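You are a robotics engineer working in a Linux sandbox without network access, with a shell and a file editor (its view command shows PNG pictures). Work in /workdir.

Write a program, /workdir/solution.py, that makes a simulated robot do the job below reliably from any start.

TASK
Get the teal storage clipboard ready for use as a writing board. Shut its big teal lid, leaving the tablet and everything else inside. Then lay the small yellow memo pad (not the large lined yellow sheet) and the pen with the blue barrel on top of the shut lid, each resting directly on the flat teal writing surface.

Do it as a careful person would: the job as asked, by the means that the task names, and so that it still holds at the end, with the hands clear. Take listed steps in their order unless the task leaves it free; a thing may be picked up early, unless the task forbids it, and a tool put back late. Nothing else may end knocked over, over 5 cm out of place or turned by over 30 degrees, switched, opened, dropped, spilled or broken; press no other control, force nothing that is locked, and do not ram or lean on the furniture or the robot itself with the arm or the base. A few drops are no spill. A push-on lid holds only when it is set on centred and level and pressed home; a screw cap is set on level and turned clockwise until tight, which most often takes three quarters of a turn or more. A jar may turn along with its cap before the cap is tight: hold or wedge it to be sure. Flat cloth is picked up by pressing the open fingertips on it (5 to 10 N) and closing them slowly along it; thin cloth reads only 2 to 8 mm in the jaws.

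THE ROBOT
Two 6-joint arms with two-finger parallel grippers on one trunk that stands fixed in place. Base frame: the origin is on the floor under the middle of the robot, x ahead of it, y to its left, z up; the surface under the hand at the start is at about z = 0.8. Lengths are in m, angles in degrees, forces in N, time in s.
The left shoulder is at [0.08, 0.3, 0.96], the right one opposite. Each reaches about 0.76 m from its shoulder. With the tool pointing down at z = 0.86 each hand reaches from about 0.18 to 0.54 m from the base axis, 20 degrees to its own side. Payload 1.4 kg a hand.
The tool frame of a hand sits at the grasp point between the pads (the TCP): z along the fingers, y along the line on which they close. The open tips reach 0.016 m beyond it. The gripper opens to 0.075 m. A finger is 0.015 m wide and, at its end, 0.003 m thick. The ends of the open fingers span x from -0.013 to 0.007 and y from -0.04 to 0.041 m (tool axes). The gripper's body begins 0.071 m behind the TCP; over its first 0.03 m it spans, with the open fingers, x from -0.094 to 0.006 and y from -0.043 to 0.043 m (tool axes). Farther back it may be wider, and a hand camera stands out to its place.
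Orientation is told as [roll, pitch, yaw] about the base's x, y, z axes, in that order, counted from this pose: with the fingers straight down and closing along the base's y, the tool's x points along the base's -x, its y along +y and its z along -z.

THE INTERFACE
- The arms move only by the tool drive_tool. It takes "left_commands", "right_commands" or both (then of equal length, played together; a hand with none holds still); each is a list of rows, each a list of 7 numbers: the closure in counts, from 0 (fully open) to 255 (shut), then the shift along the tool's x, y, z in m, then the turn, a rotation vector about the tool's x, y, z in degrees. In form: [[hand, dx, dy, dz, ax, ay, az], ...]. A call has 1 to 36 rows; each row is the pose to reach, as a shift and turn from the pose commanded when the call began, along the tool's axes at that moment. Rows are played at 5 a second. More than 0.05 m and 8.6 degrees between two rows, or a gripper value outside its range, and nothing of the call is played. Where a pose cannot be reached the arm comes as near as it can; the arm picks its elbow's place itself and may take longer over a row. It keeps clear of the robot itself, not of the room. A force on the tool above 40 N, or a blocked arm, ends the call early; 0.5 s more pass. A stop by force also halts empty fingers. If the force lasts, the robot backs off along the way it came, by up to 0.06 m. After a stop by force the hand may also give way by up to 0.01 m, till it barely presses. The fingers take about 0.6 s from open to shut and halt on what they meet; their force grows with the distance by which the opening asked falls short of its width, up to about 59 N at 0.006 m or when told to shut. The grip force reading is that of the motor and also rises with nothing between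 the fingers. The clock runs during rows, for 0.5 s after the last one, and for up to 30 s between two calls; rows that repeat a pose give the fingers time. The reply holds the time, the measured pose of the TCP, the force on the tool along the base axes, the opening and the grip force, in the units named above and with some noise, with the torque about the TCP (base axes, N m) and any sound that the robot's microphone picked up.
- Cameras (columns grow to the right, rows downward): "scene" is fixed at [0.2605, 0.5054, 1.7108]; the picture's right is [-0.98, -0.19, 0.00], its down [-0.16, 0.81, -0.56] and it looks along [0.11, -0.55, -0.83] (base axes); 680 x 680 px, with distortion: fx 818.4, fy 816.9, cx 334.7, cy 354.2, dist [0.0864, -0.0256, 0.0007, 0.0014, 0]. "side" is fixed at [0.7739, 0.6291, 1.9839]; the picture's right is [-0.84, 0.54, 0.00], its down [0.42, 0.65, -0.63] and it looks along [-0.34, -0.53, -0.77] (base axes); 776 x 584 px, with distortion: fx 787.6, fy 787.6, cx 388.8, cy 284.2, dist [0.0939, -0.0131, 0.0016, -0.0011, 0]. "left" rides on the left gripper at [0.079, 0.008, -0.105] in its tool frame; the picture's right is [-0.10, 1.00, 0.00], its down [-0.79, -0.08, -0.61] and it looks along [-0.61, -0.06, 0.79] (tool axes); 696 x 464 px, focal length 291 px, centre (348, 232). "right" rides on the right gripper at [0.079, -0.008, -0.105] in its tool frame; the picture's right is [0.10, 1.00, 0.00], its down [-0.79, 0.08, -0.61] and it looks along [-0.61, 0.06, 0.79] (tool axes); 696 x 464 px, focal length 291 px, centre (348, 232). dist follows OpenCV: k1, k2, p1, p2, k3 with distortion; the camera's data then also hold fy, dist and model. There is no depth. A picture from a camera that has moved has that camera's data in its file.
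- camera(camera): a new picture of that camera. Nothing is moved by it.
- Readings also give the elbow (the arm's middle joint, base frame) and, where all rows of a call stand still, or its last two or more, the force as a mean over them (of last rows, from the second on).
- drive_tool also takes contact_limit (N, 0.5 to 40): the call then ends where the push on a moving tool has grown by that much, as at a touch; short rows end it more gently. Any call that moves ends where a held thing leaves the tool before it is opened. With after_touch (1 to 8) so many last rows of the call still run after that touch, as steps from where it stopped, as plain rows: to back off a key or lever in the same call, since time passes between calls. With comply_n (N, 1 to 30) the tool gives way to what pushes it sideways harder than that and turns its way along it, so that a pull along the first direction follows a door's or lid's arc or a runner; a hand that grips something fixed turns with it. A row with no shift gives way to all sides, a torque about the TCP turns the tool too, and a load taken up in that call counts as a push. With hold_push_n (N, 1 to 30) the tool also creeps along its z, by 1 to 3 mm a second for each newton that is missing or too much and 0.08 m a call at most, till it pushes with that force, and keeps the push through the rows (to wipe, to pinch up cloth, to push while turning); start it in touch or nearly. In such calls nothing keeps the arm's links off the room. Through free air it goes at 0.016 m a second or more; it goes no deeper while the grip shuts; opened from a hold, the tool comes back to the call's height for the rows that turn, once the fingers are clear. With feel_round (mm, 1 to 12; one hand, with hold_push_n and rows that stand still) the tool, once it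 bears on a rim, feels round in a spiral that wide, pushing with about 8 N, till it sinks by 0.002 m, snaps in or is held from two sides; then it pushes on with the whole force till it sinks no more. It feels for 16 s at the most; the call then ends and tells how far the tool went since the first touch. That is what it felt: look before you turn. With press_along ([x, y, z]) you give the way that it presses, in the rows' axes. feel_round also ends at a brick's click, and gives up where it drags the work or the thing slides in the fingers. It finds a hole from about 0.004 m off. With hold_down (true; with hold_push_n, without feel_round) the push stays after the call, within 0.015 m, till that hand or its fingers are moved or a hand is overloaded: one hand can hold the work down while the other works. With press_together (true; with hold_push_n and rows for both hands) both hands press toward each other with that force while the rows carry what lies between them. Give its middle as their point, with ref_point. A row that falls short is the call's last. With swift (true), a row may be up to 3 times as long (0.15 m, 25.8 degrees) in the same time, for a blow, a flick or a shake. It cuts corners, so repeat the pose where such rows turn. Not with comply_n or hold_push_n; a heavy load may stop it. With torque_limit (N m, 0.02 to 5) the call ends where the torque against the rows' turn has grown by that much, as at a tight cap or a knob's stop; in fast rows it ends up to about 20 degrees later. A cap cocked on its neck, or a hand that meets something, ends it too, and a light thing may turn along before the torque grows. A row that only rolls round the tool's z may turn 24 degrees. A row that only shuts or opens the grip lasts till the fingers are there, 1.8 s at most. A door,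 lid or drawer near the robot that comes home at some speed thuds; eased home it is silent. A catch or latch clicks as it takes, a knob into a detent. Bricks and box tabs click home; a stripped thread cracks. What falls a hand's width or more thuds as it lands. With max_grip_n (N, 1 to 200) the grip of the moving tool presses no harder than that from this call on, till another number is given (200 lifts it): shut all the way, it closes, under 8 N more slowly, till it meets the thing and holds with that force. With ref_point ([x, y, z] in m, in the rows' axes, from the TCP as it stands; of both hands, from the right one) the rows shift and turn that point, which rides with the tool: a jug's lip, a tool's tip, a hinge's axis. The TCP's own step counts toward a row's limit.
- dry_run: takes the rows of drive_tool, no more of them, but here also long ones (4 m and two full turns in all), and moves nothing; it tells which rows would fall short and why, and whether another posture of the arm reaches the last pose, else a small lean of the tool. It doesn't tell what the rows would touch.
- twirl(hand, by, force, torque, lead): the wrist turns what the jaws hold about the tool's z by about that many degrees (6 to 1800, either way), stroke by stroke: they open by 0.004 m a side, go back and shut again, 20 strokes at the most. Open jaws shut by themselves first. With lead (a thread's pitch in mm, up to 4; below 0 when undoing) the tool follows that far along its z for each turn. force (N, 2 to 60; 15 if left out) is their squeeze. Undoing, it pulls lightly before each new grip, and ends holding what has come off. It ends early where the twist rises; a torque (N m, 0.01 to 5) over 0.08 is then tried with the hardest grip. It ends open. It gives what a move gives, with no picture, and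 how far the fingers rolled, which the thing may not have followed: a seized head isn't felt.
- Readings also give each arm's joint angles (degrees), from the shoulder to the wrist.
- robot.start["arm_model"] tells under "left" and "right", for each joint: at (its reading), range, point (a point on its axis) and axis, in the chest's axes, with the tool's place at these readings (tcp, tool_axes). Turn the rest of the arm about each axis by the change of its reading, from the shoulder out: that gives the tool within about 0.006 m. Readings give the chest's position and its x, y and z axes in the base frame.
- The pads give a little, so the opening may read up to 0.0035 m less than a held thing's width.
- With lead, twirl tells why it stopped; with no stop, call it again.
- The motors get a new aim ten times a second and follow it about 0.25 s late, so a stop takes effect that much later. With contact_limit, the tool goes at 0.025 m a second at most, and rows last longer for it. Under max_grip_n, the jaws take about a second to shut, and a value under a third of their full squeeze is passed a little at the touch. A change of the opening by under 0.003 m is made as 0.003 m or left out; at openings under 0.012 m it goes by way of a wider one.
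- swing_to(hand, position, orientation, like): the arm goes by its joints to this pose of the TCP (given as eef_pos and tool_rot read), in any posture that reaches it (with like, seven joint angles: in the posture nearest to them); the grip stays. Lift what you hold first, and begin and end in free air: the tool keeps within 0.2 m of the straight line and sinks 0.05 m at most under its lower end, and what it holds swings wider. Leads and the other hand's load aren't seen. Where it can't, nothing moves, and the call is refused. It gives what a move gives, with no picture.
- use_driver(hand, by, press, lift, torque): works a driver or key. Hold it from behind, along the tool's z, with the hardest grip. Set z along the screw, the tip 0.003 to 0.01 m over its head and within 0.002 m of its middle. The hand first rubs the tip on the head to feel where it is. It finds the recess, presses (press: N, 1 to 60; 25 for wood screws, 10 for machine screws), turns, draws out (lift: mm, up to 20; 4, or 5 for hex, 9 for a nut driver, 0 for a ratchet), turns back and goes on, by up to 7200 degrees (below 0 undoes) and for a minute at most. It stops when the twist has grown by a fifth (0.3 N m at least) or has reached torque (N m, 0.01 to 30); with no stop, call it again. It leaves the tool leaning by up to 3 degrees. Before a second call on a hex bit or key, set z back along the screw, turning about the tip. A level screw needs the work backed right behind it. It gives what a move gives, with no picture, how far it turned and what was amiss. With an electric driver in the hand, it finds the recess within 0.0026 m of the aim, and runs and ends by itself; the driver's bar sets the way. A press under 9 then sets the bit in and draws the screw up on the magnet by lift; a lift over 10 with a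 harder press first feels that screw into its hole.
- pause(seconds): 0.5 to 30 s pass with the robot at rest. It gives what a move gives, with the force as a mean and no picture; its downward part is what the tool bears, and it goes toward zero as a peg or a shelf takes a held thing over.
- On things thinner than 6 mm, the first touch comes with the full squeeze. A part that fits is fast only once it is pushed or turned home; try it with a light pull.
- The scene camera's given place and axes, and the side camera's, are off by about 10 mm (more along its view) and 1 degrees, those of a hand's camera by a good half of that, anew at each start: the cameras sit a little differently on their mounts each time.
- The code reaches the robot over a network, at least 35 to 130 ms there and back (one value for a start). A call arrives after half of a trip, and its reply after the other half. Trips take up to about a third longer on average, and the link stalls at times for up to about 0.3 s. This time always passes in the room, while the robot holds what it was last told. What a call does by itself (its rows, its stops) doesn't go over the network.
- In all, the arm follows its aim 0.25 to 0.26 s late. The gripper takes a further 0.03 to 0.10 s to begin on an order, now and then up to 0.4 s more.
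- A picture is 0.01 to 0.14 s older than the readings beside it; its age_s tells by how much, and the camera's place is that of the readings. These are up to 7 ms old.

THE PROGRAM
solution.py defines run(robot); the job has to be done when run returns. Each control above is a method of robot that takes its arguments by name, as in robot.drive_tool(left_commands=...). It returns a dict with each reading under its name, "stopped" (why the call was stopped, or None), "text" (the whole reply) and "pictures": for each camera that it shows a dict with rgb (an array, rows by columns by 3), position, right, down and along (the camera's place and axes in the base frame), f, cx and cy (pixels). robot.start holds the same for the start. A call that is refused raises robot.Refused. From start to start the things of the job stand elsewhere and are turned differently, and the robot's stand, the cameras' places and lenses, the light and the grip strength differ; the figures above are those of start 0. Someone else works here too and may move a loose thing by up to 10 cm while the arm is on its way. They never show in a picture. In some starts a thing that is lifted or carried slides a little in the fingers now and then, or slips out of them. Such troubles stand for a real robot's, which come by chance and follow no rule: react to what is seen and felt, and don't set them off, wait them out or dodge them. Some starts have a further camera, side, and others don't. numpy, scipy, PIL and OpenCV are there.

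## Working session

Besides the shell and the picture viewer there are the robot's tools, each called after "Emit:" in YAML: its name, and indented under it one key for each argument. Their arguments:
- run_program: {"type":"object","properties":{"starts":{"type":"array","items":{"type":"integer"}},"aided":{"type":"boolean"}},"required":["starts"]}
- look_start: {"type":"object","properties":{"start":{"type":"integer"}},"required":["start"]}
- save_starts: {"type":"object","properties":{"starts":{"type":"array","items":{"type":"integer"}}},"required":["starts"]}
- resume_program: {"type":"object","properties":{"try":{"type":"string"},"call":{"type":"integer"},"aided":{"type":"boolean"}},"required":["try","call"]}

Start 0 reads:
t: 0.0
left_eef_pos: [0.3986, 0.2975, 0.8858]
left_tool_rot: [-0.2, -0.5, -0.7]
left_ft_force: [-1.0, 0.0, -0.7]
left_ft_torque: [0.0, 0.0, -0.01]
left_finger_gap: 0.075
left_gripper_force: 0.1
left_joint angles: [0.4, 26.6, 0.0, 93.2, 59.7, 89.8, -0.3]
left_elbow: [0.1981, 0.2989, 1.1959]
right_eef_pos: [0.3974, -0.3006, 0.8844]
right_tool_rot: [0.4, -0.2, 0.1]
right_ft_force: [-0.2, -0.3, 0.5]
right_ft_torque: [0.04, 0.01, 0.01]
right_finger_gap: 0.075
right_gripper_force: 0.0
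right_joint angles: [-0.3, 26.7, 0.0, 93.4, 59.7, 89.6, -0.4]
right_elbow: [0.1991, -0.3011, 1.196]
chest position: [0.0001, 0.0, 0.9599]
chest axes: [[1.0, 0.0, 0.0], [0.0, 1.0, 0.0], [0.0, 0.0, 1.0]]
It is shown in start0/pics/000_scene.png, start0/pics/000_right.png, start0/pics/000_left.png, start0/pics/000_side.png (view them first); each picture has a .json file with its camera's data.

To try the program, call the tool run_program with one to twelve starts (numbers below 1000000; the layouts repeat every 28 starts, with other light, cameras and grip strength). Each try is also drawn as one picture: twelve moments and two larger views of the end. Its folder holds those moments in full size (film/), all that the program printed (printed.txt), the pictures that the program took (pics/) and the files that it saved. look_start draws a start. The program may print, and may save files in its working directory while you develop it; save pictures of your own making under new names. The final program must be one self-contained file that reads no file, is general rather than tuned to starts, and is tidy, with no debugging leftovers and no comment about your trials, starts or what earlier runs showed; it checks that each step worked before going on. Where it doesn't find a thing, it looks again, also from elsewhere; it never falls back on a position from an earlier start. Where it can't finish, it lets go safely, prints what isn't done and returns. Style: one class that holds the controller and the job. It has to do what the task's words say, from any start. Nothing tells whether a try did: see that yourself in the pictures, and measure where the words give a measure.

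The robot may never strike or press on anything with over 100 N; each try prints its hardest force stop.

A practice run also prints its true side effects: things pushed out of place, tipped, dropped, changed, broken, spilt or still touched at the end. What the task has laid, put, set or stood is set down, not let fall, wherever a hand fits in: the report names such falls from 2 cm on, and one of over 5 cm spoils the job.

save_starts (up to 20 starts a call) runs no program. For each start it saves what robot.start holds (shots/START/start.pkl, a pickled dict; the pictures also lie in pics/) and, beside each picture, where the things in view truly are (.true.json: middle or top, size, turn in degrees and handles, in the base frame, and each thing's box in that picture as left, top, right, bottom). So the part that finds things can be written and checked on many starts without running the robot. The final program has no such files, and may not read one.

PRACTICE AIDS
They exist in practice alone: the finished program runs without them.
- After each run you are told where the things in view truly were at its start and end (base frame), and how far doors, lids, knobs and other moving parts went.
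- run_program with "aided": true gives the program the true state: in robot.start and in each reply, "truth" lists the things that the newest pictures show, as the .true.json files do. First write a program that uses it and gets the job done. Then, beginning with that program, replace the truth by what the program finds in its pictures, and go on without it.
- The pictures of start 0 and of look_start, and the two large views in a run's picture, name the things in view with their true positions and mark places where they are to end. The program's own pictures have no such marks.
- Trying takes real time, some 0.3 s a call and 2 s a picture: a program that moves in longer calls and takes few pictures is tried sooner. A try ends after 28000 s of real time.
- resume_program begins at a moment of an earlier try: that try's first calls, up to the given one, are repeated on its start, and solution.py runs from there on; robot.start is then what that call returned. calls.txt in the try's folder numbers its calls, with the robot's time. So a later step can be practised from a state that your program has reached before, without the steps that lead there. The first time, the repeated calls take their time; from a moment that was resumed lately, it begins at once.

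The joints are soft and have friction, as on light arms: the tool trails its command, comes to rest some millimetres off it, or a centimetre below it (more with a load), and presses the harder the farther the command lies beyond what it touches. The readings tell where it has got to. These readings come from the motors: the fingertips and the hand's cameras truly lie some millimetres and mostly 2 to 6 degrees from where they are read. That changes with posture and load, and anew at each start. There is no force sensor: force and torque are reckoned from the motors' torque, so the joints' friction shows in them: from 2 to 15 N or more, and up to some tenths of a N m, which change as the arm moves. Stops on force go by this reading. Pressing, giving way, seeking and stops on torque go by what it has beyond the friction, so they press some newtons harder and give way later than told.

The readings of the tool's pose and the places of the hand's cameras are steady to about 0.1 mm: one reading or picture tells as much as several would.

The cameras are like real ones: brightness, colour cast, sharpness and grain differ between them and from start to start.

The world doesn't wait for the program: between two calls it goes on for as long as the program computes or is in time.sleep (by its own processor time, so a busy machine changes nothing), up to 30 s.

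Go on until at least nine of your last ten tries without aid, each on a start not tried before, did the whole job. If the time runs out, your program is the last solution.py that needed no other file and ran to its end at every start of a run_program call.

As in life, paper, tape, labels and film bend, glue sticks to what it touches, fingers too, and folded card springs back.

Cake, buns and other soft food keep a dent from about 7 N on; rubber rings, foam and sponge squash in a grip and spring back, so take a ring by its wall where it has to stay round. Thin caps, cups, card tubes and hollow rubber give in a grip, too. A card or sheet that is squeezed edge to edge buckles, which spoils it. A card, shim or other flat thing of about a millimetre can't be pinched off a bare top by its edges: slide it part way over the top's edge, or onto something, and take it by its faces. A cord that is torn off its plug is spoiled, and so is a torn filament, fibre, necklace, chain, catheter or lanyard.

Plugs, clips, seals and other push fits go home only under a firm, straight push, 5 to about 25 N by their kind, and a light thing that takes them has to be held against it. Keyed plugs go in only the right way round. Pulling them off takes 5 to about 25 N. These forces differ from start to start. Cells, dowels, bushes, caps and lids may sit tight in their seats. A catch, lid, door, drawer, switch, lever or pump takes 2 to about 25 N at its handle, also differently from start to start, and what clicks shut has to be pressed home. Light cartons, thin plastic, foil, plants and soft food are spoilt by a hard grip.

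```bash
cd /workdir; ls -laR . | head -50; cat start0/pics/*.json; nproc; free -g; python3 -c "import cv2, scipy, numpy, sys; print(cv2.__version__, scipy.__version__, numpy.__version__, sys.version)"; pip list 2>/dev/null
```

```text
.:
total 16
drwxr-xr-x  4 agent agent 4096 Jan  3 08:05 .
drwxr-xr-x 22 root  root  4096 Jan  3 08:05 ..
drwxr-xr-x  2 agent agent 4096 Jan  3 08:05 pics
drwxr-xr-x  3 agent agent 4096 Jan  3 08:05 start0

./pics:
total 8
drwxr-xr-x 2 agent agent 4096 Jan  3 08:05 .
drwxr-xr-x 4 agent agent 4096 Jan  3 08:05 ..

./start0:
total 12
drwxr-xr-x 3 agent agent 4096 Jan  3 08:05 .
drwxr-xr-x 4 agent agent 4096 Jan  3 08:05 ..
drwxr-xr-x 2 agent agent 4096 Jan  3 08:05 pics

./start0/pics:
total 2044
drwxr-xr-x 2 agent agent   4096 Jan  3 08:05 .
drwxr-xr-x 3 agent agent   4096 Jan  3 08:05 ..
-rw-r--r-- 1 agent agent    196 Jan  1  1970 000_left.json
-rw-r--r-- 1 agent agent 367839 Jan  1  1970 000_left.png
-rw-r--r-- 1 agent agent    198 Jan  1  1970 000_right.json
-rw-r--r-- 1 agent agent 423216 Jan  1  1970 000_right.png
-rw-r--r-- 1 agent agent    277 Jan  1  1970 000_scene.json
-rw-r--r-- 1 agent agent 678584 Jan  1  1970 000_scene.png
-rw-r--r-- 1 agent agent    277 Jan  1  1970 000_side.json
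-rw-r--r-- 1 agent agent 591554 Jan  1  1970 000_side.png
{"position": [0.318, 0.3074, 0.9897], "right": [0.1089, 0.994, -0.0022], "down": [0.7809, -0.0841, 0.6189], "along": [0.615, -0.0692, -0.7855], "f": 291.4, "cx": 348.0, "cy": 232.0, "age_s": 0.13}{"position": [0.3176, -0.3102, 0.9891], "right": [-0.0992, 0.9951, 0.0072], "down": [0.785, 0.0738, 0.6151], "along": [0.6116, 0.0666, -0.7884], "f": 291.4, "cx": 348.0, "cy": 232.0, "age_s": 0.119}{"position": [0.2605, 0.5054, 1.7108], "right": [-0.9818, -0.1898, 0.0], "down": [-0.1569, 0.8116, -0.5627], "along": [0.1068, -0.5524, -0.8267], "f": 818.4, "cx": 334.7, "cy": 354.2, "fy": 816.9, "dist": [0.0864, -0.0256, 0.0007, 0.0014, 0], "model": "radial", "age_s": 0.106}{"position": [0.7739, 0.6291, 1.9839], "right": [-0.8394, 0.5436, 0.0], "down": [0.4206, 0.6494, -0.6336], "along": [-0.3444, -0.5318, -0.7737], "f": 787.6, "cx": 388.8, "cy": 284.2, "fy": 787.6, "dist": [0.0939, -0.0131, 0.0016, -0.0011, 0], "model": "radial", "age_s": 0.103}2
               total        used        free      shared  buff/cache   available
Mem:               3           0           3           0           0           3
Swap:              0           0           0
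4.12.0 1.16.1 2.3.5 3.13.15 (main, Aug  5 2026, 12:25:43) [GCC 15.3.0]
```

View /workdir/start0/pics/000_scene.png

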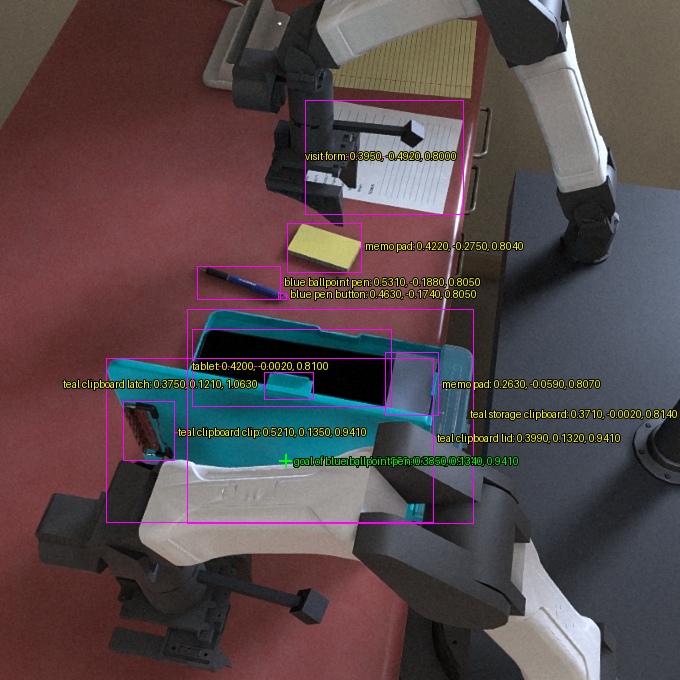

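View /workdir/start0/pics/000_side.png

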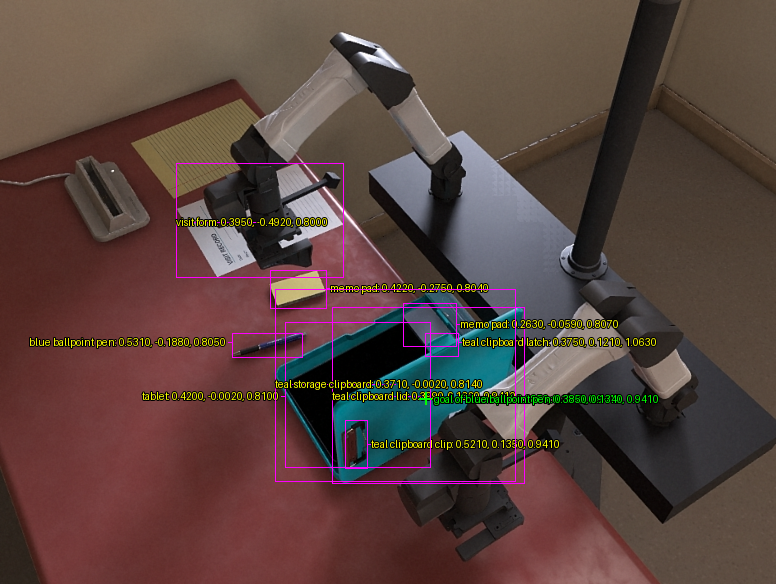

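View /workdir/start0/pics/000_left.png

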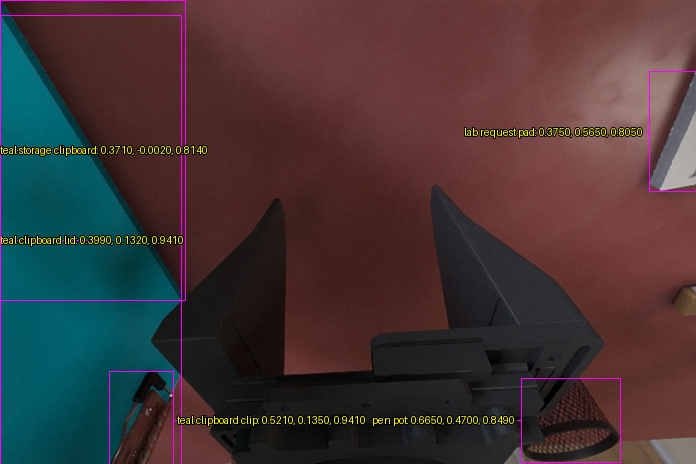

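View /workdir/start0/pics/000_right.png

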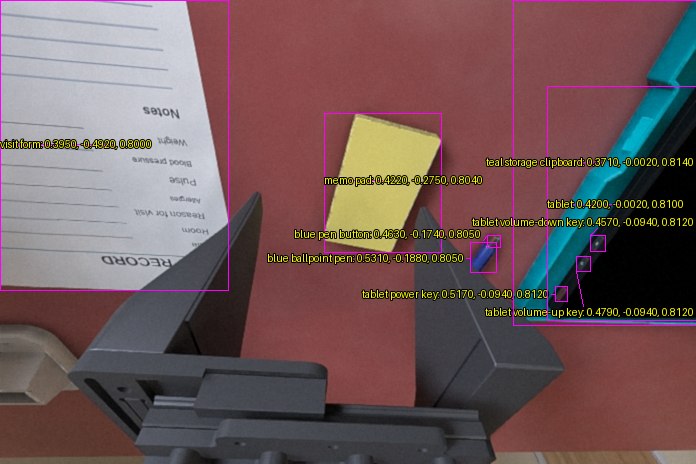

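Emit:
save_starts:
  starts: [0,1,2,3,4,5,6,7,8,9,10,11,12,13]

```text
shots/0: start.pkl, pics/000_scene.true.json, pics/000_right.true.json, pics/000_left.true.json, pics/000_side.true.json
shots/1: start.pkl, pics/000_scene.true.json, pics/000_right.true.json, pics/000_left.true.json, pics/000_side.true.json
shots/2: start.pkl, pics/000_scene.true.json, pics/000_right.true.json, pics/000_left.true.json, pics/000_side.true.json
shots/3: start.pkl, pics/000_scene.true.json, pics/000_right.true.json, pics/000_left.true.json, pics/000_side.true.json
shots/4: start.pkl, pics/000_scene.true.json, pics/000_right.true.json, pics/000_left.true.json, pics/000_side.true.json
shots/5: start.pkl, pics/000_scene.true.json, pics/000_right.true.json, pics/000_left.true.json, pics/000_side.true.json
shots/6: start.pkl, pics/000_scene.true.json, pics/000_right.true.json, pics/000_left.true.json, pics/000_side.true.json
shots/7: start.pkl, pics/000_scene.true.json, pics/000_right.true.json, pics/000_left.true.json, pics/000_side.true.json
shots/8: start.pkl, pics/000_scene.true.json, pics/000_right.true.json, pics/000_left.true.json, pics/000_side.true.json
shots/9: start.pkl, pics/000_scene.true.json, pics/000_right.true.json, pics/000_left.true.json, pics/000_side.true.json
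shots/10: start.pkl, pics/000_scene.true.json, pics/000_right.true.json, pics/000_left.true.json, pics/000_side.true.json
shots/11: start.pkl, pics/000_scene.true.json, pics/000_right.true.json, pics/000_left.true.json, pics/000_side.true.json
shots/12: start.pkl, pics/000_scene.true.json, pics/000_right.true.json, pics/000_left.true.json, pics/000_side.true.json
shots/13: start.pkl, pics/000_scene.true.json, pics/000_right.true.json, pics/000_left.true.json, pics/000_side.true.json
```

```bash
cd /workdir; ls -la shots/0 shots/0/pics; cat shots/0/pics/000_scene.true.json; echo; python3 -c "
import pickle
s=pickle.load(open('shots/0/start.pkl','rb'))
for k,v in s.items():
    if k=='pictures':
        for c,p in v.items(): print(c,{a:(b if a!='rgb' else (b.shape,b.dtype)) for a,b in p.items()})
    else: print(k,repr(v))
"
```

```text
shots/0:
total 4592
drwxr-xr-x  3 agent agent    4096 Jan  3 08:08 .
drwxr-xr-x 16 agent agent    4096 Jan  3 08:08 ..
drwxr-xr-x  2 agent agent    4096 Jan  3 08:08 pics
-rw-r--r--  1 agent agent 4689642 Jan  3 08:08 start.pkl

shots/0/pics:
total 2136
drwxr-xr-x 2 agent agent   4096 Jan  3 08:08 .
drwxr-xr-x 3 agent agent   4096 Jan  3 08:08 ..
-rw-r--r-- 1 agent agent    196 Jan  1  1970 000_left.json
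-rw-r--r-- 1 agent agent 384987 Jan  1  1970 000_left.png
-rw-r--r-- 1 agent agent   2983 Jan  1  1970 000_left.true.json
-rw-r--r-- 1 agent agent    198 Jan  1  1970 000_right.json
-rw-r--r-- 1 agent agent 435927 Jan  1  1970 000_right.png
-rw-r--r-- 1 agent agent   3100 Jan  1  1970 000_right.true.json
-rw-r--r-- 1 agent agent    277 Jan  1  1970 000_scene.json
-rw-r--r-- 1 agent agent 711807 Jan  1  1970 000_scene.png
-rw-r--r-- 1 agent agent   3136 Jan  1  1970 000_scene.true.json
-rw-r--r-- 1 agent agent    277 Jan  1  1970 000_side.json
-rw-r--r-- 1 agent agent 609491 Jan  1  1970 000_side.png
-rw-r--r-- 1 agent agent   3107 Jan  1  1970 000_side.true.json
{"time_s": 0.0, "things": [{"name": "teal clipboard lid", "centre": [0.399, 0.132, 0.941], "handles": [[0.455, 0.131, 1.063]], "moves": "turns", "axis": [-1.0, 0.02, 0.0], "pivot": [0.398, 0.121, 0.817], "now": 91.0, "shut_open": [0.0, 110.0], "box": [106, 358, 433, 522]}, {"name": "memo pad", "centre": [0.422, -0.275, 0.804], "size": [0.096, 0.056, 0.009], "yaw": 168.0, "tilt": 0, "foot_top_z": [0.8, 0.809], "box": [287, 223, 361, 272]}, {"name": "teal clipboard writing board", "top": [0.385, 0.134, 0.941], "size": [0.23, 0.28], "yaw": 89.0}, {"name": "blue ballpoint pen", "centre": [0.531, -0.188, 0.805], "size": [0.13, 0.012, 0.01], "yaw": -12.0, "tilt": 0, "foot_top_z": [0.8, 0.81], "box": [197, 266, 280, 299]}, {"name": "blue pen button", "centre": [0.463, -0.174, 0.805], "handles": [[0.458, -0.173, 0.805]], "moves": "slides", "axis": [0.98, -0.21, 0.0], "now": -0.0, "shut_open": [0.0, 0.005], "box": [278, 293, 286, 299]}, {"name": "visit form", "centre": [0.395, -0.492, 0.8], "corners": [[0.538, -0.389, 0.8], [0.259, -0.379, 0.8], [0.252, -0.595, 0.801], [0.531, -0.605, 0.8]], "top_z": 0.801, "own_corners":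 [[0.259, -0.379, 0.8], [0.252, -0.595, 0.801], [0.531, -0.605, 0.8], [0.538, -0.389, 0.8]], "lies_open": 1.0, "box": [305, 100, 463, 214]}, {"name": "teal clipboard clip", "centre": [0.521, 0.135, 0.941], "handles": [[0.516, 0.14, 0.941]], "moves": "turns", "axis": [0.0, -0.02, -1.0], "pivot": [0.546, 0.137, 0.941], "now": -0.0, "shut_open": [0.0, 50.0], "box": [123, 401, 174, 460]}, {"name": "tablet volume-down key", "centre": [0.457, -0.094, 0.812], "handles": [[0.457, -0.095, 0.812]], "moves": "slides", "axis": [-0.01, 1.0, 0.0], "now": -0.0, "shut_open": [0.0, 0.001]}, {"name": "tablet volume-up key", "centre": [0.479, -0.094, 0.812], "handles": [[0.479, -0.095, 0.812]], "moves": "slides", "axis": [-0.01, 1.0, 0.0], "now": -0.0, "shut_open": [0.0, 0.001]}, {"name": "teal clipboard latch", "centre": [0.375, 0.121, 1.063], "handles": [[0.375, 0.114, 1.068]], "moves": "turns", "axis": [-1.0, 0.02, 0.0], "pivot": [0.376, 0.132, 1.059], "now": -0.0, "shut_open": [0.0, 30.0], "box": [264, 372, 313, 399]}, {"name": "tablet power key", "centre": [0.517, -0.094, 0.812], "handles": [[0.517, -0.095, 0.812]], "moves": "slides", "axis": [-0.01, 1.0, 0.0], "now": -0.0, "shut_open": [0.0, 0.001]}, {"name": "lab request pad", "centre": [0.375, 0.565, 0.805], "size": [0.108, 0.14, 0.01], "yaw": -84.0, "tilt": 0, "foot_top_z": [0.8, 0.81]}, {"name": "memo pad", "centre": [0.263, -0.059, 0.807], "size": [0.096, 0.056, 0.009], "yaw": -91.0, "tilt": 0, "foot_top_z": [0.803, 0.812], "box": [385, 352, 438, 415]}, {"name": "tablet", "centre": [0.42, -0.002, 0.81], "size": [0.184, 0.254, 0.014], "yaw": -90.0, "tilt": 0, "foot_top_z": [0.803, 0.817], "box": [192, 329, 391, 406]}, {"name": "teal storage clipboard", "centre": [0.371, -0.002, 0.814], "size": [0.245, 0.363, 0.028], "yaw": -91.0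, "tilt": 0, "foot_top_z": [0.8, 0.828], "box": [187, 309, 473, 523]}, {"name": "pen pot", "centre": [0.665, 0.47, 0.849], "size": [0.08, 0.08, 0.098], "yaw": -90.0, "tilt": 0, "foot_top_z": [0.8, 0.898]}]}
stopped None
text 't: 0.0\nleft_eef_pos: [0.3986, 0.2975, 0.8858]\nleft_tool_rot: [-0.2, -0.5, -0.7]\nleft_ft_force: [-1.0, 0.0, -0.7]\nleft_ft_torque: [0.0, 0.0, -0.01]\nleft_finger_gap: 0.075\nleft_gripper_force: 0.1\nleft_joint angles: [0.4, 26.6, 0.0, 93.2, 59.7, 89.8, -0.3]\nleft_elbow: [0.1981, 0.2989, 1.1959]\nright_eef_pos: [0.3974, -0.3006, 0.8844]\nright_tool_rot: [0.4, -0.2, 0.1]\nright_ft_force: [-0.2, -0.3, 0.5]\nright_ft_torque: [0.04, 0.01, 0.01]\nright_finger_gap: 0.075\nright_gripper_force: 0.0\nright_joint angles: [-0.3, 26.7, 0.0, 93.4, 59.7, 89.6, -0.4]\nright_elbow: [0.1991, -0.3011, 1.196]\nchest position: [0.0001, 0.0, 0.9599]\nchest axes: [[1.0, 0.0, 0.0], [0.0, 1.0, 0.0], [0.0, 0.0, 1.0]]'
t 0.0
left_eef_pos [0.3986, 0.2975, 0.8858]
left_tool_rot [-0.2, -0.5, -0.7]
left_ft_force [-1.0, 0.0, -0.7]
left_ft_torque [0.0, 0.0, -0.01]
left_finger_gap 0.075
left_gripper_force 0.1
left_joint angles [0.4, 26.6, 0.0, 93.2, 59.7, 89.8, -0.3]
left_elbow [0.1981, 0.2989, 1.1959]
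right_eef_pos [0.3974, -0.3006, 0.8844]
right_tool_rot [0.4, -0.2, 0.1]
right_ft_force [-0.2, -0.3, 0.5]
right_ft_torque [0.04, 0.01, 0.01]
right_finger_gap 0.075
right_gripper_force 0.0
right_joint angles [-0.3, 26.7, 0.0, 93.4, 59.7, 89.6, -0.4]
right_elbow [0.1991, -0.3011, 1.196]
chest position [0.0001, 0.0, 0.9599]
chest axes [[1.0, 0.0, 0.0], [0.0, 1.0, 0.0], [0.0, 0.0, 1.0]]
scene {'position': array([0.2605, 0.5054, 1.7108]), 'right': array([-0.9818, -0.1898,  0.    ]), 'down': array([-0.1569,  0.8116, -0.5627]), 'along': array([ 0.1068, -0.5524, -0.8267]), 'f': 818.4, 'cx': 334.7, 'cy': 354.2, 'fy': 816.9, 'dist': array([ 0.0864, -0.0256,  0.0007,  0.0014,  0.    ]), 'model': 'radial', 'age_s': 0.106, 'rgb': ((680, 680, 3), dtype('uint8'))}
right {'position': array([ 0.3176, -0.3102,  0.9891]), 'right': array([-0.0992,  0.9951,  0.0072]), 'down': array([0.785 , 0.0738, 0.6151]), 'along': array([ 0.6116,  0.0666, -0.7884]), 'f': 291.4, 'cx': 348.0, 'cy': 232.0, 'age_s': 0.119, 'rgb': ((464, 696, 3), dtype('uint8'))}
left {'position': array([0.318 , 0.3074, 0.9897]), 'right': array([ 0.1089,  0.994 , -0.0022]), 'down': array([ 0.7809, -0.0841,  0.6189]), 'along': array([ 0.615 , -0.0692, -0.7855]), 'f': 291.4, 'cx': 348.0, 'cy': 232.0, 'age_s': 0.13, 'rgb': ((464, 696, 3), dtype('uint8'))}
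side {'position': array([0.7739, 0.6291, 1.9839]), 'right': array([-0.8394,  0.5436,  0.    ]), 'down': array([ 0.4206,  0.6494, -0.6336]), 'along': array([-0.3444, -0.5318, -0.7737]), 'f': 787.6, 'cx': 388.8, 'cy': 284.2, 'fy': 787.6, 'dist': array([ 0.0939, -0.0131,  0.0016, -0.0011,  0.    ]), 'model': 'radial', 'age_s': 0.103, 'rgb': ((584, 776, 3), dtype('uint8'))}
arm_model {'left': {'at': [0.39, 26.61, 0.0, 93.17, 59.75, 89.81, -0.28], 'range': [[-148.0, 173.0], [-88.0, 118.0], [0.0, 0.0], [2.0, 175.0], [-88.0, 88.0], [2.0, 178.0], [-118.0, 118.0]], 'point': [[0.06, 0.3, -0.0409], [0.08, 0.2998, 0.0], [0.08, 0.2998, 0.0], [0.1983, 0.299, 0.236], [0.4407, 0.2974, 0.1664], [0.4808, 0.2971, 0.0927], [0.4416, 0.2973, 0.0571]], 'axis': [[0.0, 0.0, -1.0], [0.0068, 1.0, 0.0], [0.0, 0.0, 0.0], [0.0068, 1.0, 0.0], [0.0068, 1.0, 0.0], [0.9999, -0.0068, 0.0082], [-0.0081, 0.0033, 1.0]], 'slides': [False, False, False, False, False, False, False], 'tcp': [0.3987, 0.2974, -0.0743], 'tool_axes': [[-0.9999, 0.0116, -0.0082], [0.0116, 0.9999, -0.0032], [0.0081, -0.0033, -1.0]]}, 'right': {'at': [-0.29, 26.71, 0.0, 93.4, 59.72, 89.56, -0.38], 'range': [[-148.0, 173.0], [-88.0, 118.0], [0.0, 0.0], [2.0, 175.0], [-88.0, 88.0], [2.0, 178.0], [-118.0, 118.0]], 'point': [[0.06, -0.3, -0.0409], [0.08, -0.3001, 0.0], [0.08, -0.3001, 0.0], [0.1986, -0.3007, 0.2358], [0.4407, -0.3019, 0.1648], [0.4804, -0.3021, 0.091], [0.441, -0.3016, 0.0555]], 'axis': [[0.0, 0.0, 1.0], [0.005, 1.0, 0.0], [0.0, 0.0, 0.0], [0.005, 1.0, 0.0], [0.005, 1.0, 0.0], [-1.0, 0.005, -0.0029], [0.003, 0.0077, -1.0]], 'slides': [False, False, False, False, False, False, False], 'tcp': [0.3974, -0.3007, -0.0756], 'tool_axes': [[-1.0, -0.0016, -0.003], [-0.0016, 1.0, 0.0077], [0.003, 0.0077, -1.0]]}}
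```

```bash
cd /workdir; mkdir -p dev; cat > dev/summ.py <<'E'
import json,glob,sys,os,pickle
for d in sorted(glob.glob('shots/*'),key=lambda s:int(s.split('/')[1])):
    th={}
    L=[]
    for f in glob.glob(d+'/pics/*.true.json'):
        for t in json.load(open(f))['things']:
            t.pop('box',None)
            if t not in L: L.append(t)
    s=pickle.load(open(d+'/start.pkl','rb'))
    print(d, list(s['pictures']), s['pictures']['scene']['position'], s['pictures']['scene']['rgb'].shape, s['chest position'], s['left_eef_pos'], s['right_eef_pos'])
    for t in sorted(L,key=lambda t:t['name']):
        n=t['name']
        if n=='teal clipboard lid': print('   ',n,t['pivot'],t['axis'],t['now'],t['shut_open'])
        elif 'key' in n or 'latch' in n or 'clip'==n[-4:] or 'button' in n or 'writing' in n: pass
        else: print('   ',n,t.get('centre'),t.get('size'),t.get('yaw'))
E
python3 dev/summ.py
python3 - <<'E'
from PIL import Image
import glob
for k,rng in enumerate([range(0,6),range(6,12)]):
    W=Image.new('RGB',(3*660,2*660))
    for i,s in enumerate(rng):
        im=Image.open(f'shots/{s}/pics/000_scene.png').convert('RGB'); im.thumbnail((660,660))
        W.paste(im,((i%3)*660,(i//3)*660))
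    W.save(f'dev/m{k}.png')
E
```

```text
shots/0 ['scene', 'right', 'left', 'side'] [0.2605 0.5054 1.7108] (680, 680, 3) [0.0001, 0.0, 0.9599] [0.3986, 0.2975, 0.8858] [0.3974, -0.3006, 0.8844]
    blue ballpoint pen [0.531, -0.188, 0.805] [0.13, 0.012, 0.01] -12.0
    lab request pad [0.375, 0.565, 0.805] [0.108, 0.14, 0.01] -84.0
    memo pad [0.422, -0.275, 0.804] [0.096, 0.056, 0.009] 168.0
    memo pad [0.263, -0.059, 0.807] [0.096, 0.056, 0.009] -91.0
    pen pot [0.665, 0.47, 0.849] [0.08, 0.08, 0.098] -90.0
    tablet [0.42, -0.002, 0.81] [0.184, 0.254, 0.014] -90.0
    teal clipboard lid [0.398, 0.121, 0.817] [-1.0, 0.02, 0.0] 91.0 [0.0, 110.0]
    teal storage clipboard [0.371, -0.002, 0.814] [0.245, 0.363, 0.028] -91.0
    visit form [0.395, -0.492, 0.8] None None
shots/1 ['scene', 'right', 'left', 'side'] [0.7971 0.4387 1.723 ] (680, 680, 3) [0.0, -0.0, 0.9597] [0.3979, 0.3013, 0.8854] [0.3971, -0.3015, 0.8842]
    black ballpoint pen [0.32, -0.011, 0.808] [0.13, 0.012, 0.01] -90.0
    blue ballpoint pen [0.555, -0.355, 0.805] [0.13, 0.012, 0.01] -6.0
    lab request pad [0.475, 0.565, 0.805] [0.108, 0.14, 0.01] -84.0
    memo pad [0.554, -0.192, 0.804] [0.096, 0.056, 0.009] -174.0
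    memo pad [0.363, -0.059, 0.807] [0.096, 0.056, 0.009] -91.0
    pen pot [0.765, 0.47, 0.849] [0.08, 0.08, 0.098] -90.0
    tablet [0.52, -0.002, 0.81] [0.184, 0.254, 0.014] -90.0
    teal clipboard lid [0.498, 0.121, 0.817] [-1.0, 0.02, 0.0] 91.0 [0.0, 110.0]
    teal clipboard pen flap [0.308, 0.0, 0.825] None None
    teal storage clipboard [0.471, -0.002, 0.814] [0.245, 0.363, 0.028] -91.0
    touch stylus [0.301, -0.021, 0.807] [0.124, 0.01, 0.008] 88.0
    visit form [0.495, -0.492, 0.8] None None
shots/2 ['scene', 'right', 'left', 'side'] [1.0879 0.3315 1.5124] (680, 680, 3) [-0.0001, 0.0001, 0.96] [0.3973, 0.3037, 0.8849] [0.3962, -0.2987, 0.8843]
    black ballpoint pen [0.27, 0.039, 0.808] [0.13, 0.012, 0.01] -90.0
    blue ballpoint pen [0.555, -0.27, 0.805] [0.13, 0.012, 0.01] 33.0
    memo pad [0.474, -0.157, 0.804] [0.096, 0.056, 0.009] -12.0
    memo pad [0.313, -0.009, 0.807] [0.096, 0.056, 0.009] -91.0
    tablet [0.47, 0.048, 0.81] [0.184, 0.254, 0.014] -90.0
    teal clipboard lid [0.448, 0.171, 0.817] [-1.0, 0.02, 0.0] 91.0 [0.0, 110.0]
    teal clipboard pen flap [0.258, 0.05, 0.825] None None
    teal storage clipboard [0.421, 0.048, 0.814] [0.245, 0.363, 0.028] -91.0
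    visit form [0.445, -0.442, 0.8] None None
shots/3 ['scene', 'right', 'left', 'side'] [ 0.8112 -0.2046  1.7218] (680, 680, 3) [0.0, 0.0001, 0.9599] [0.3996, 0.3017, 0.8851] [0.3937, -0.3006, 0.8842]
    black ballpoint pen [0.22, 0.039, 0.808] [0.13, 0.012, 0.01] -90.0
    blue ballpoint pen [0.533, -0.17, 0.805] [0.13, 0.012, 0.01] 105.0
    lab request pad [0.375, 0.615, 0.805] [0.108, 0.14, 0.01] -84.0
    memo pad [0.345, -0.153, 0.804] [0.096, 0.056, 0.009] -34.0
    tablet [0.42, 0.048, 0.81] [0.184, 0.254, 0.014] -90.0
    teal clipboard lid [0.398, 0.171, 0.817] [-1.0, 0.02, 0.0] 91.0 [0.0, 110.0]
    teal clipboard pen flap [0.208, 0.05, 0.825] None None
    teal storage clipboard [0.371, 0.048, 0.814] [0.245, 0.363, 0.028] -91.0
    visit form [0.395, -0.442, 0.8] None None
shots/4 ['scene', 'right', 'left', 'side'] [0.8281 0.3061 1.809 ] (680, 680, 3) [-0.0001, 0.0001, 0.96] [0.3968, 0.2994, 0.8844] [0.3986, -0.3013, 0.8845]
    black ballpoint pen [0.27, 0.039, 0.808] [0.13, 0.012, 0.01] -90.0
    blue ballpoint pen [0.627, -0.264, 0.805] [0.13, 0.012, 0.01] -51.0
    memo pad [0.314, -0.199, 0.804] [0.096, 0.056, 0.009] -79.0
    memo pad [0.313, -0.009, 0.807] [0.096, 0.056, 0.009] -91.0
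    tablet [0.47, 0.048, 0.81] [0.184, 0.254, 0.014] -90.0
    teal clipboard lid [0.448, 0.171, 0.817] [-1.0, 0.02, 0.0] 91.0 [0.0, 110.0]
    teal clipboard pen flap [0.258, 0.05, 0.825] None None
    teal storage clipboard [0.421, 0.048, 0.814] [0.245, 0.363, 0.028] -91.0
    visit form [0.445, -0.442, 0.8] None None
shots/5 ['scene', 'right', 'left', 'side'] [ 1.0078 -0.0767  1.4612] (680, 680, 3) [0.0001, -0.0001, 0.9602] [0.3978, 0.3032, 0.886] [0.3944, -0.2999, 0.8853]
    black ballpoint pen [0.27, 0.039, 0.808] [0.13, 0.012, 0.01] -90.0
    blue ballpoint pen [0.428, -0.162, 0.805] [0.13, 0.012, 0.01] 59.0
    memo pad [0.319, -0.161, 0.804] [0.096, 0.056, 0.009] -132.0
    memo pad [0.313, -0.009, 0.807] [0.096, 0.056, 0.009] -91.0
    tablet [0.47, 0.048, 0.81] [0.184, 0.254, 0.014] -90.0
    teal clipboard lid [0.448, 0.171, 0.817] [-1.0, 0.02, 0.0] 91.0 [0.0, 110.0]
    teal clipboard pen flap [0.258, 0.05, 0.825] None None
    teal storage clipboard [0.421, 0.048, 0.814] [0.245, 0.363, 0.028] -91.0
    visit form [0.445, -0.442, 0.8] None None
shots/6 ['scene', 'right', 'left', 'side'] [0.7924 0.5891 1.6203] (680, 680, 3) [0.0001, 0.0, 0.9602] [0.3994, 0.2981, 0.8856] [0.3977, -0.2986, 0.8842]
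    blue ballpoint pen [0.606, -0.275, 0.805] [0.13, 0.012, 0.01] -19.0
    lab request pad [0.375, 0.565, 0.805] [0.108, 0.14, 0.01] -84.0
    memo pad [0.453, -0.247, 0.804] [0.096, 0.056, 0.009] -69.0
    memo pad [0.263, -0.059, 0.807] [0.096, 0.056, 0.009] -91.0
    pen pot [0.665, 0.47, 0.849] [0.08, 0.08, 0.098] -90.0
    tablet [0.42, -0.002, 0.81] [0.184, 0.254, 0.014] -90.0
    teal clipboard lid [0.398, 0.121, 0.817] [-1.0, 0.02, 0.0] 91.0 [0.0, 110.0]
    teal storage clipboard [0.371, -0.002, 0.814] [0.245, 0.363, 0.028] -91.0
    visit form [0.395, -0.492, 0.8] None None
shots/7 ['scene', 'right', 'left', 'side'] [0.9005 0.2201 1.7916] (680, 680, 3) [0.0, -0.0001, 0.9599] [0.3973, 0.3003, 0.8861] [0.397, -0.2973, 0.8855]
    black ballpoint pen [0.27, -0.011, 0.808] [0.13, 0.012, 0.01] -90.0
    blue ballpoint pen [0.615, -0.344, 0.805] [0.13, 0.012, 0.01] 72.0
    lab request pad [0.425, 0.565, 0.805] [0.108, 0.14, 0.01] -84.0
    memo pad [0.325, -0.25, 0.804] [0.096, 0.056, 0.009] 114.0
    memo pad [0.313, -0.059, 0.807] [0.096, 0.056, 0.009] -91.0
    tablet [0.47, -0.002, 0.81] [0.184, 0.254, 0.014] -90.0
    teal clipboard lid [0.448, 0.121, 0.817] [-1.0, 0.02, 0.0] 91.0 [0.0, 110.0]
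    teal clipboard pen flap [0.258, 0.0, 0.825] None None
    teal storage clipboard [0.421, -0.002, 0.814] [0.245, 0.363, 0.028] -91.0
    touch stylus [0.251, -0.021, 0.807] [0.124, 0.01, 0.008] 88.0
    visit form [0.445, -0.492, 0.8] None None
shots/8 ['scene', 'right', 'left', 'side'] [1.1107 0.7211 1.8098] (680, 680, 3) [-0.0001, 0.0002, 0.96] [0.3972, 0.3028, 0.8844] [0.3992, -0.2996, 0.8852]
    black ballpoint pen [0.27, -0.061, 0.808] [0.13, 0.012, 0.01] -90.0
    blue ballpoint pen [0.603, -0.284, 0.805] [0.13, 0.012, 0.01] -22.0
    lab request pad [0.425, 0.515, 0.805] [0.108, 0.14, 0.01] -84.0
    memo pad [0.473, -0.262, 0.804] [0.096, 0.056, 0.009] 8.0
    memo pad [0.313, -0.109, 0.807] [0.096, 0.056, 0.009] -91.0
    tablet [0.47, -0.052, 0.81] [0.184, 0.254, 0.014] -90.0
    teal clipboard lid [0.448, 0.071, 0.817] [-1.0, 0.02, 0.0] 91.0 [0.0, 110.0]
    teal clipboard pen flap [0.258, -0.05, 0.825] None None
    teal storage clipboard [0.421, -0.052, 0.814] [0.245, 0.363, 0.028] -91.0
    touch stylus [0.251, -0.071, 0.807] [0.124, 0.01, 0.008] 88.0
    visit form [0.445, -0.542, 0.8] None None
shots/9 ['scene', 'right', 'left', 'side'] [0.7357 0.5076 1.7105] (680, 680, 3) [-0.0001, -0.0001, 0.9601] [0.3976, 0.2992, 0.8859] [0.398, -0.2984, 0.8845]
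    blue ballpoint pen [0.618, -0.349, 0.805] [0.13, 0.012, 0.01] -85.0
    lab request pad [0.375, 0.565, 0.805] [0.108, 0.14, 0.01] -84.0
    memo pad [0.434, -0.267, 0.804] [0.096, 0.056, 0.009] -74.0
    memo pad [0.263, -0.059, 0.807] [0.096, 0.056, 0.009] -91.0
    pen pot [0.665, 0.47, 0.849] [0.08, 0.08, 0.098] -90.0
    tablet [0.42, -0.002, 0.81] [0.184, 0.254, 0.014] -90.0
    teal clipboard lid [0.398, 0.121, 0.817] [-1.0, 0.02, 0.0] 91.0 [0.0, 110.0]
    teal storage clipboard [0.371, -0.002, 0.814] [0.245, 0.363, 0.028] -91.0
    visit form [0.395, -0.492, 0.8] None None
shots/10 ['scene', 'right', 'left', 'side'] [1.0103 0.2491 1.4849] (680, 680, 3) [0.0001, -0.0, 0.96] [0.3977, 0.3029, 0.8863] [0.398, -0.2975, 0.8852]
    black ballpoint pen [0.27, -0.011, 0.808] [0.13, 0.012, 0.01] -90.0
    blue ballpoint pen [0.447, -0.219, 0.805] [0.13, 0.012, 0.01] 92.0
    lab request pad [0.425, 0.565, 0.805] [0.108, 0.14, 0.01] -84.0
    memo pad [0.35, -0.227, 0.804] [0.096, 0.056, 0.009] -165.0
    memo pad [0.313, -0.059, 0.807] [0.096, 0.056, 0.009] -91.0
    tablet [0.47, -0.002, 0.81] [0.184, 0.254, 0.014] -90.0
    teal clipboard lid [0.448, 0.121, 0.817] [-1.0, 0.02, 0.0] 91.0 [0.0, 110.0]
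    teal storage clipboard [0.421, -0.002, 0.814] [0.245, 0.363, 0.028] -91.0
    touch stylus [0.251, -0.021, 0.807] [0.124, 0.01, 0.008] 88.0
    visit form [0.445, -0.492, 0.8] None None
shots/11 ['scene', 'right', 'left', 'side'] [0.9189 0.4851 1.617 ] (680, 680, 3) [0.0001, 0.0, 0.96] [0.3988, 0.2999, 0.8858] [0.393, -0.2978, 0.8843]
    black ballpoint pen [0.27, -0.011, 0.808] [0.13, 0.012, 0.01] -90.0
    blue ballpoint pen [0.631, -0.271, 0.805] [0.13, 0.012, 0.01] -110.0
    lab request pad [0.425, 0.565, 0.805] [0.108, 0.14, 0.01] -84.0
    memo pad [0.319, -0.241, 0.804] [0.096, 0.056, 0.009] 109.0
    memo pad [0.313, -0.059, 0.807] [0.096, 0.056, 0.009] -91.0
    tablet [0.47, -0.002, 0.81] [0.184, 0.254, 0.014] -90.0
    teal clipboard lid [0.448, 0.121, 0.817] [-1.0, 0.02, 0.0] 91.0 [0.0, 110.0]
    teal storage clipboard [0.421, -0.002, 0.814] [0.245, 0.363, 0.028] -91.0
    touch stylus [0.251, -0.021, 0.807] [0.124, 0.01, 0.008] 88.0
    visit form [0.445, -0.492, 0.8] None None
shots/12 ['scene', 'right', 'left', 'side'] [0.8636 0.3388 1.6243] (680, 680, 3) [-0.0002, 0.0001, 0.96] [0.3929, 0.2996, 0.8882] [0.3984, -0.3031, 0.8845]
    blue ballpoint pen [0.521, -0.192, 0.805] [0.13, 0.012, 0.01] -169.0
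    lab request pad [0.375, 0.565, 0.805] [0.108, 0.14, 0.01] -84.0
    memo pad [0.332, -0.175, 0.804] [0.096, 0.056, 0.009] 8.0
    memo pad [0.263, -0.059, 0.807] [0.096, 0.056, 0.009] -91.0
    tablet [0.42, -0.002, 0.81] [0.184, 0.254, 0.014] -90.0
    teal clipboard lid [0.398, 0.121, 0.817] [-1.0, 0.02, 0.0] 91.0 [0.0, 110.0]
    teal storage clipboard [0.371, -0.002, 0.814] [0.245, 0.363, 0.028] -91.0
    touch stylus [0.201, -0.021, 0.807] [0.124, 0.01, 0.008] 88.0
    visit form [0.395, -0.492, 0.8] None None
shots/13 ['scene', 'right', 'left', 'side'] [1.2802e+00 2.0000e-04 1.8529e+00] (680, 680, 3) [-0.0, -0.0001, 0.96] [0.396, 0.3012, 0.8849] [0.3981, -0.2978, 0.8844]
    blue ballpoint pen [0.506, -0.21, 0.805] [0.13, 0.012, 0.01] -55.0
    lab request pad [0.375, 0.565, 0.805] [0.108, 0.14, 0.01] -84.0
    memo pad [0.411, -0.328, 0.804] [0.096, 0.056, 0.009] -154.0
    memo pad [0.263, -0.059, 0.807] [0.096, 0.056, 0.009] -91.0
    pen pot [0.665, 0.47, 0.849] [0.08, 0.08, 0.098] -90.0
    tablet [0.42, -0.002, 0.81] [0.184, 0.254, 0.014] -90.0
    teal clipboard lid [0.398, 0.121, 0.817] [-1.0, 0.02, 0.0] 91.0 [0.0, 110.0]
    teal storage clipboard [0.371, -0.002, 0.814] [0.245, 0.363, 0.028] -91.0
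    visit form [0.395, -0.492, 0.8] None None
```

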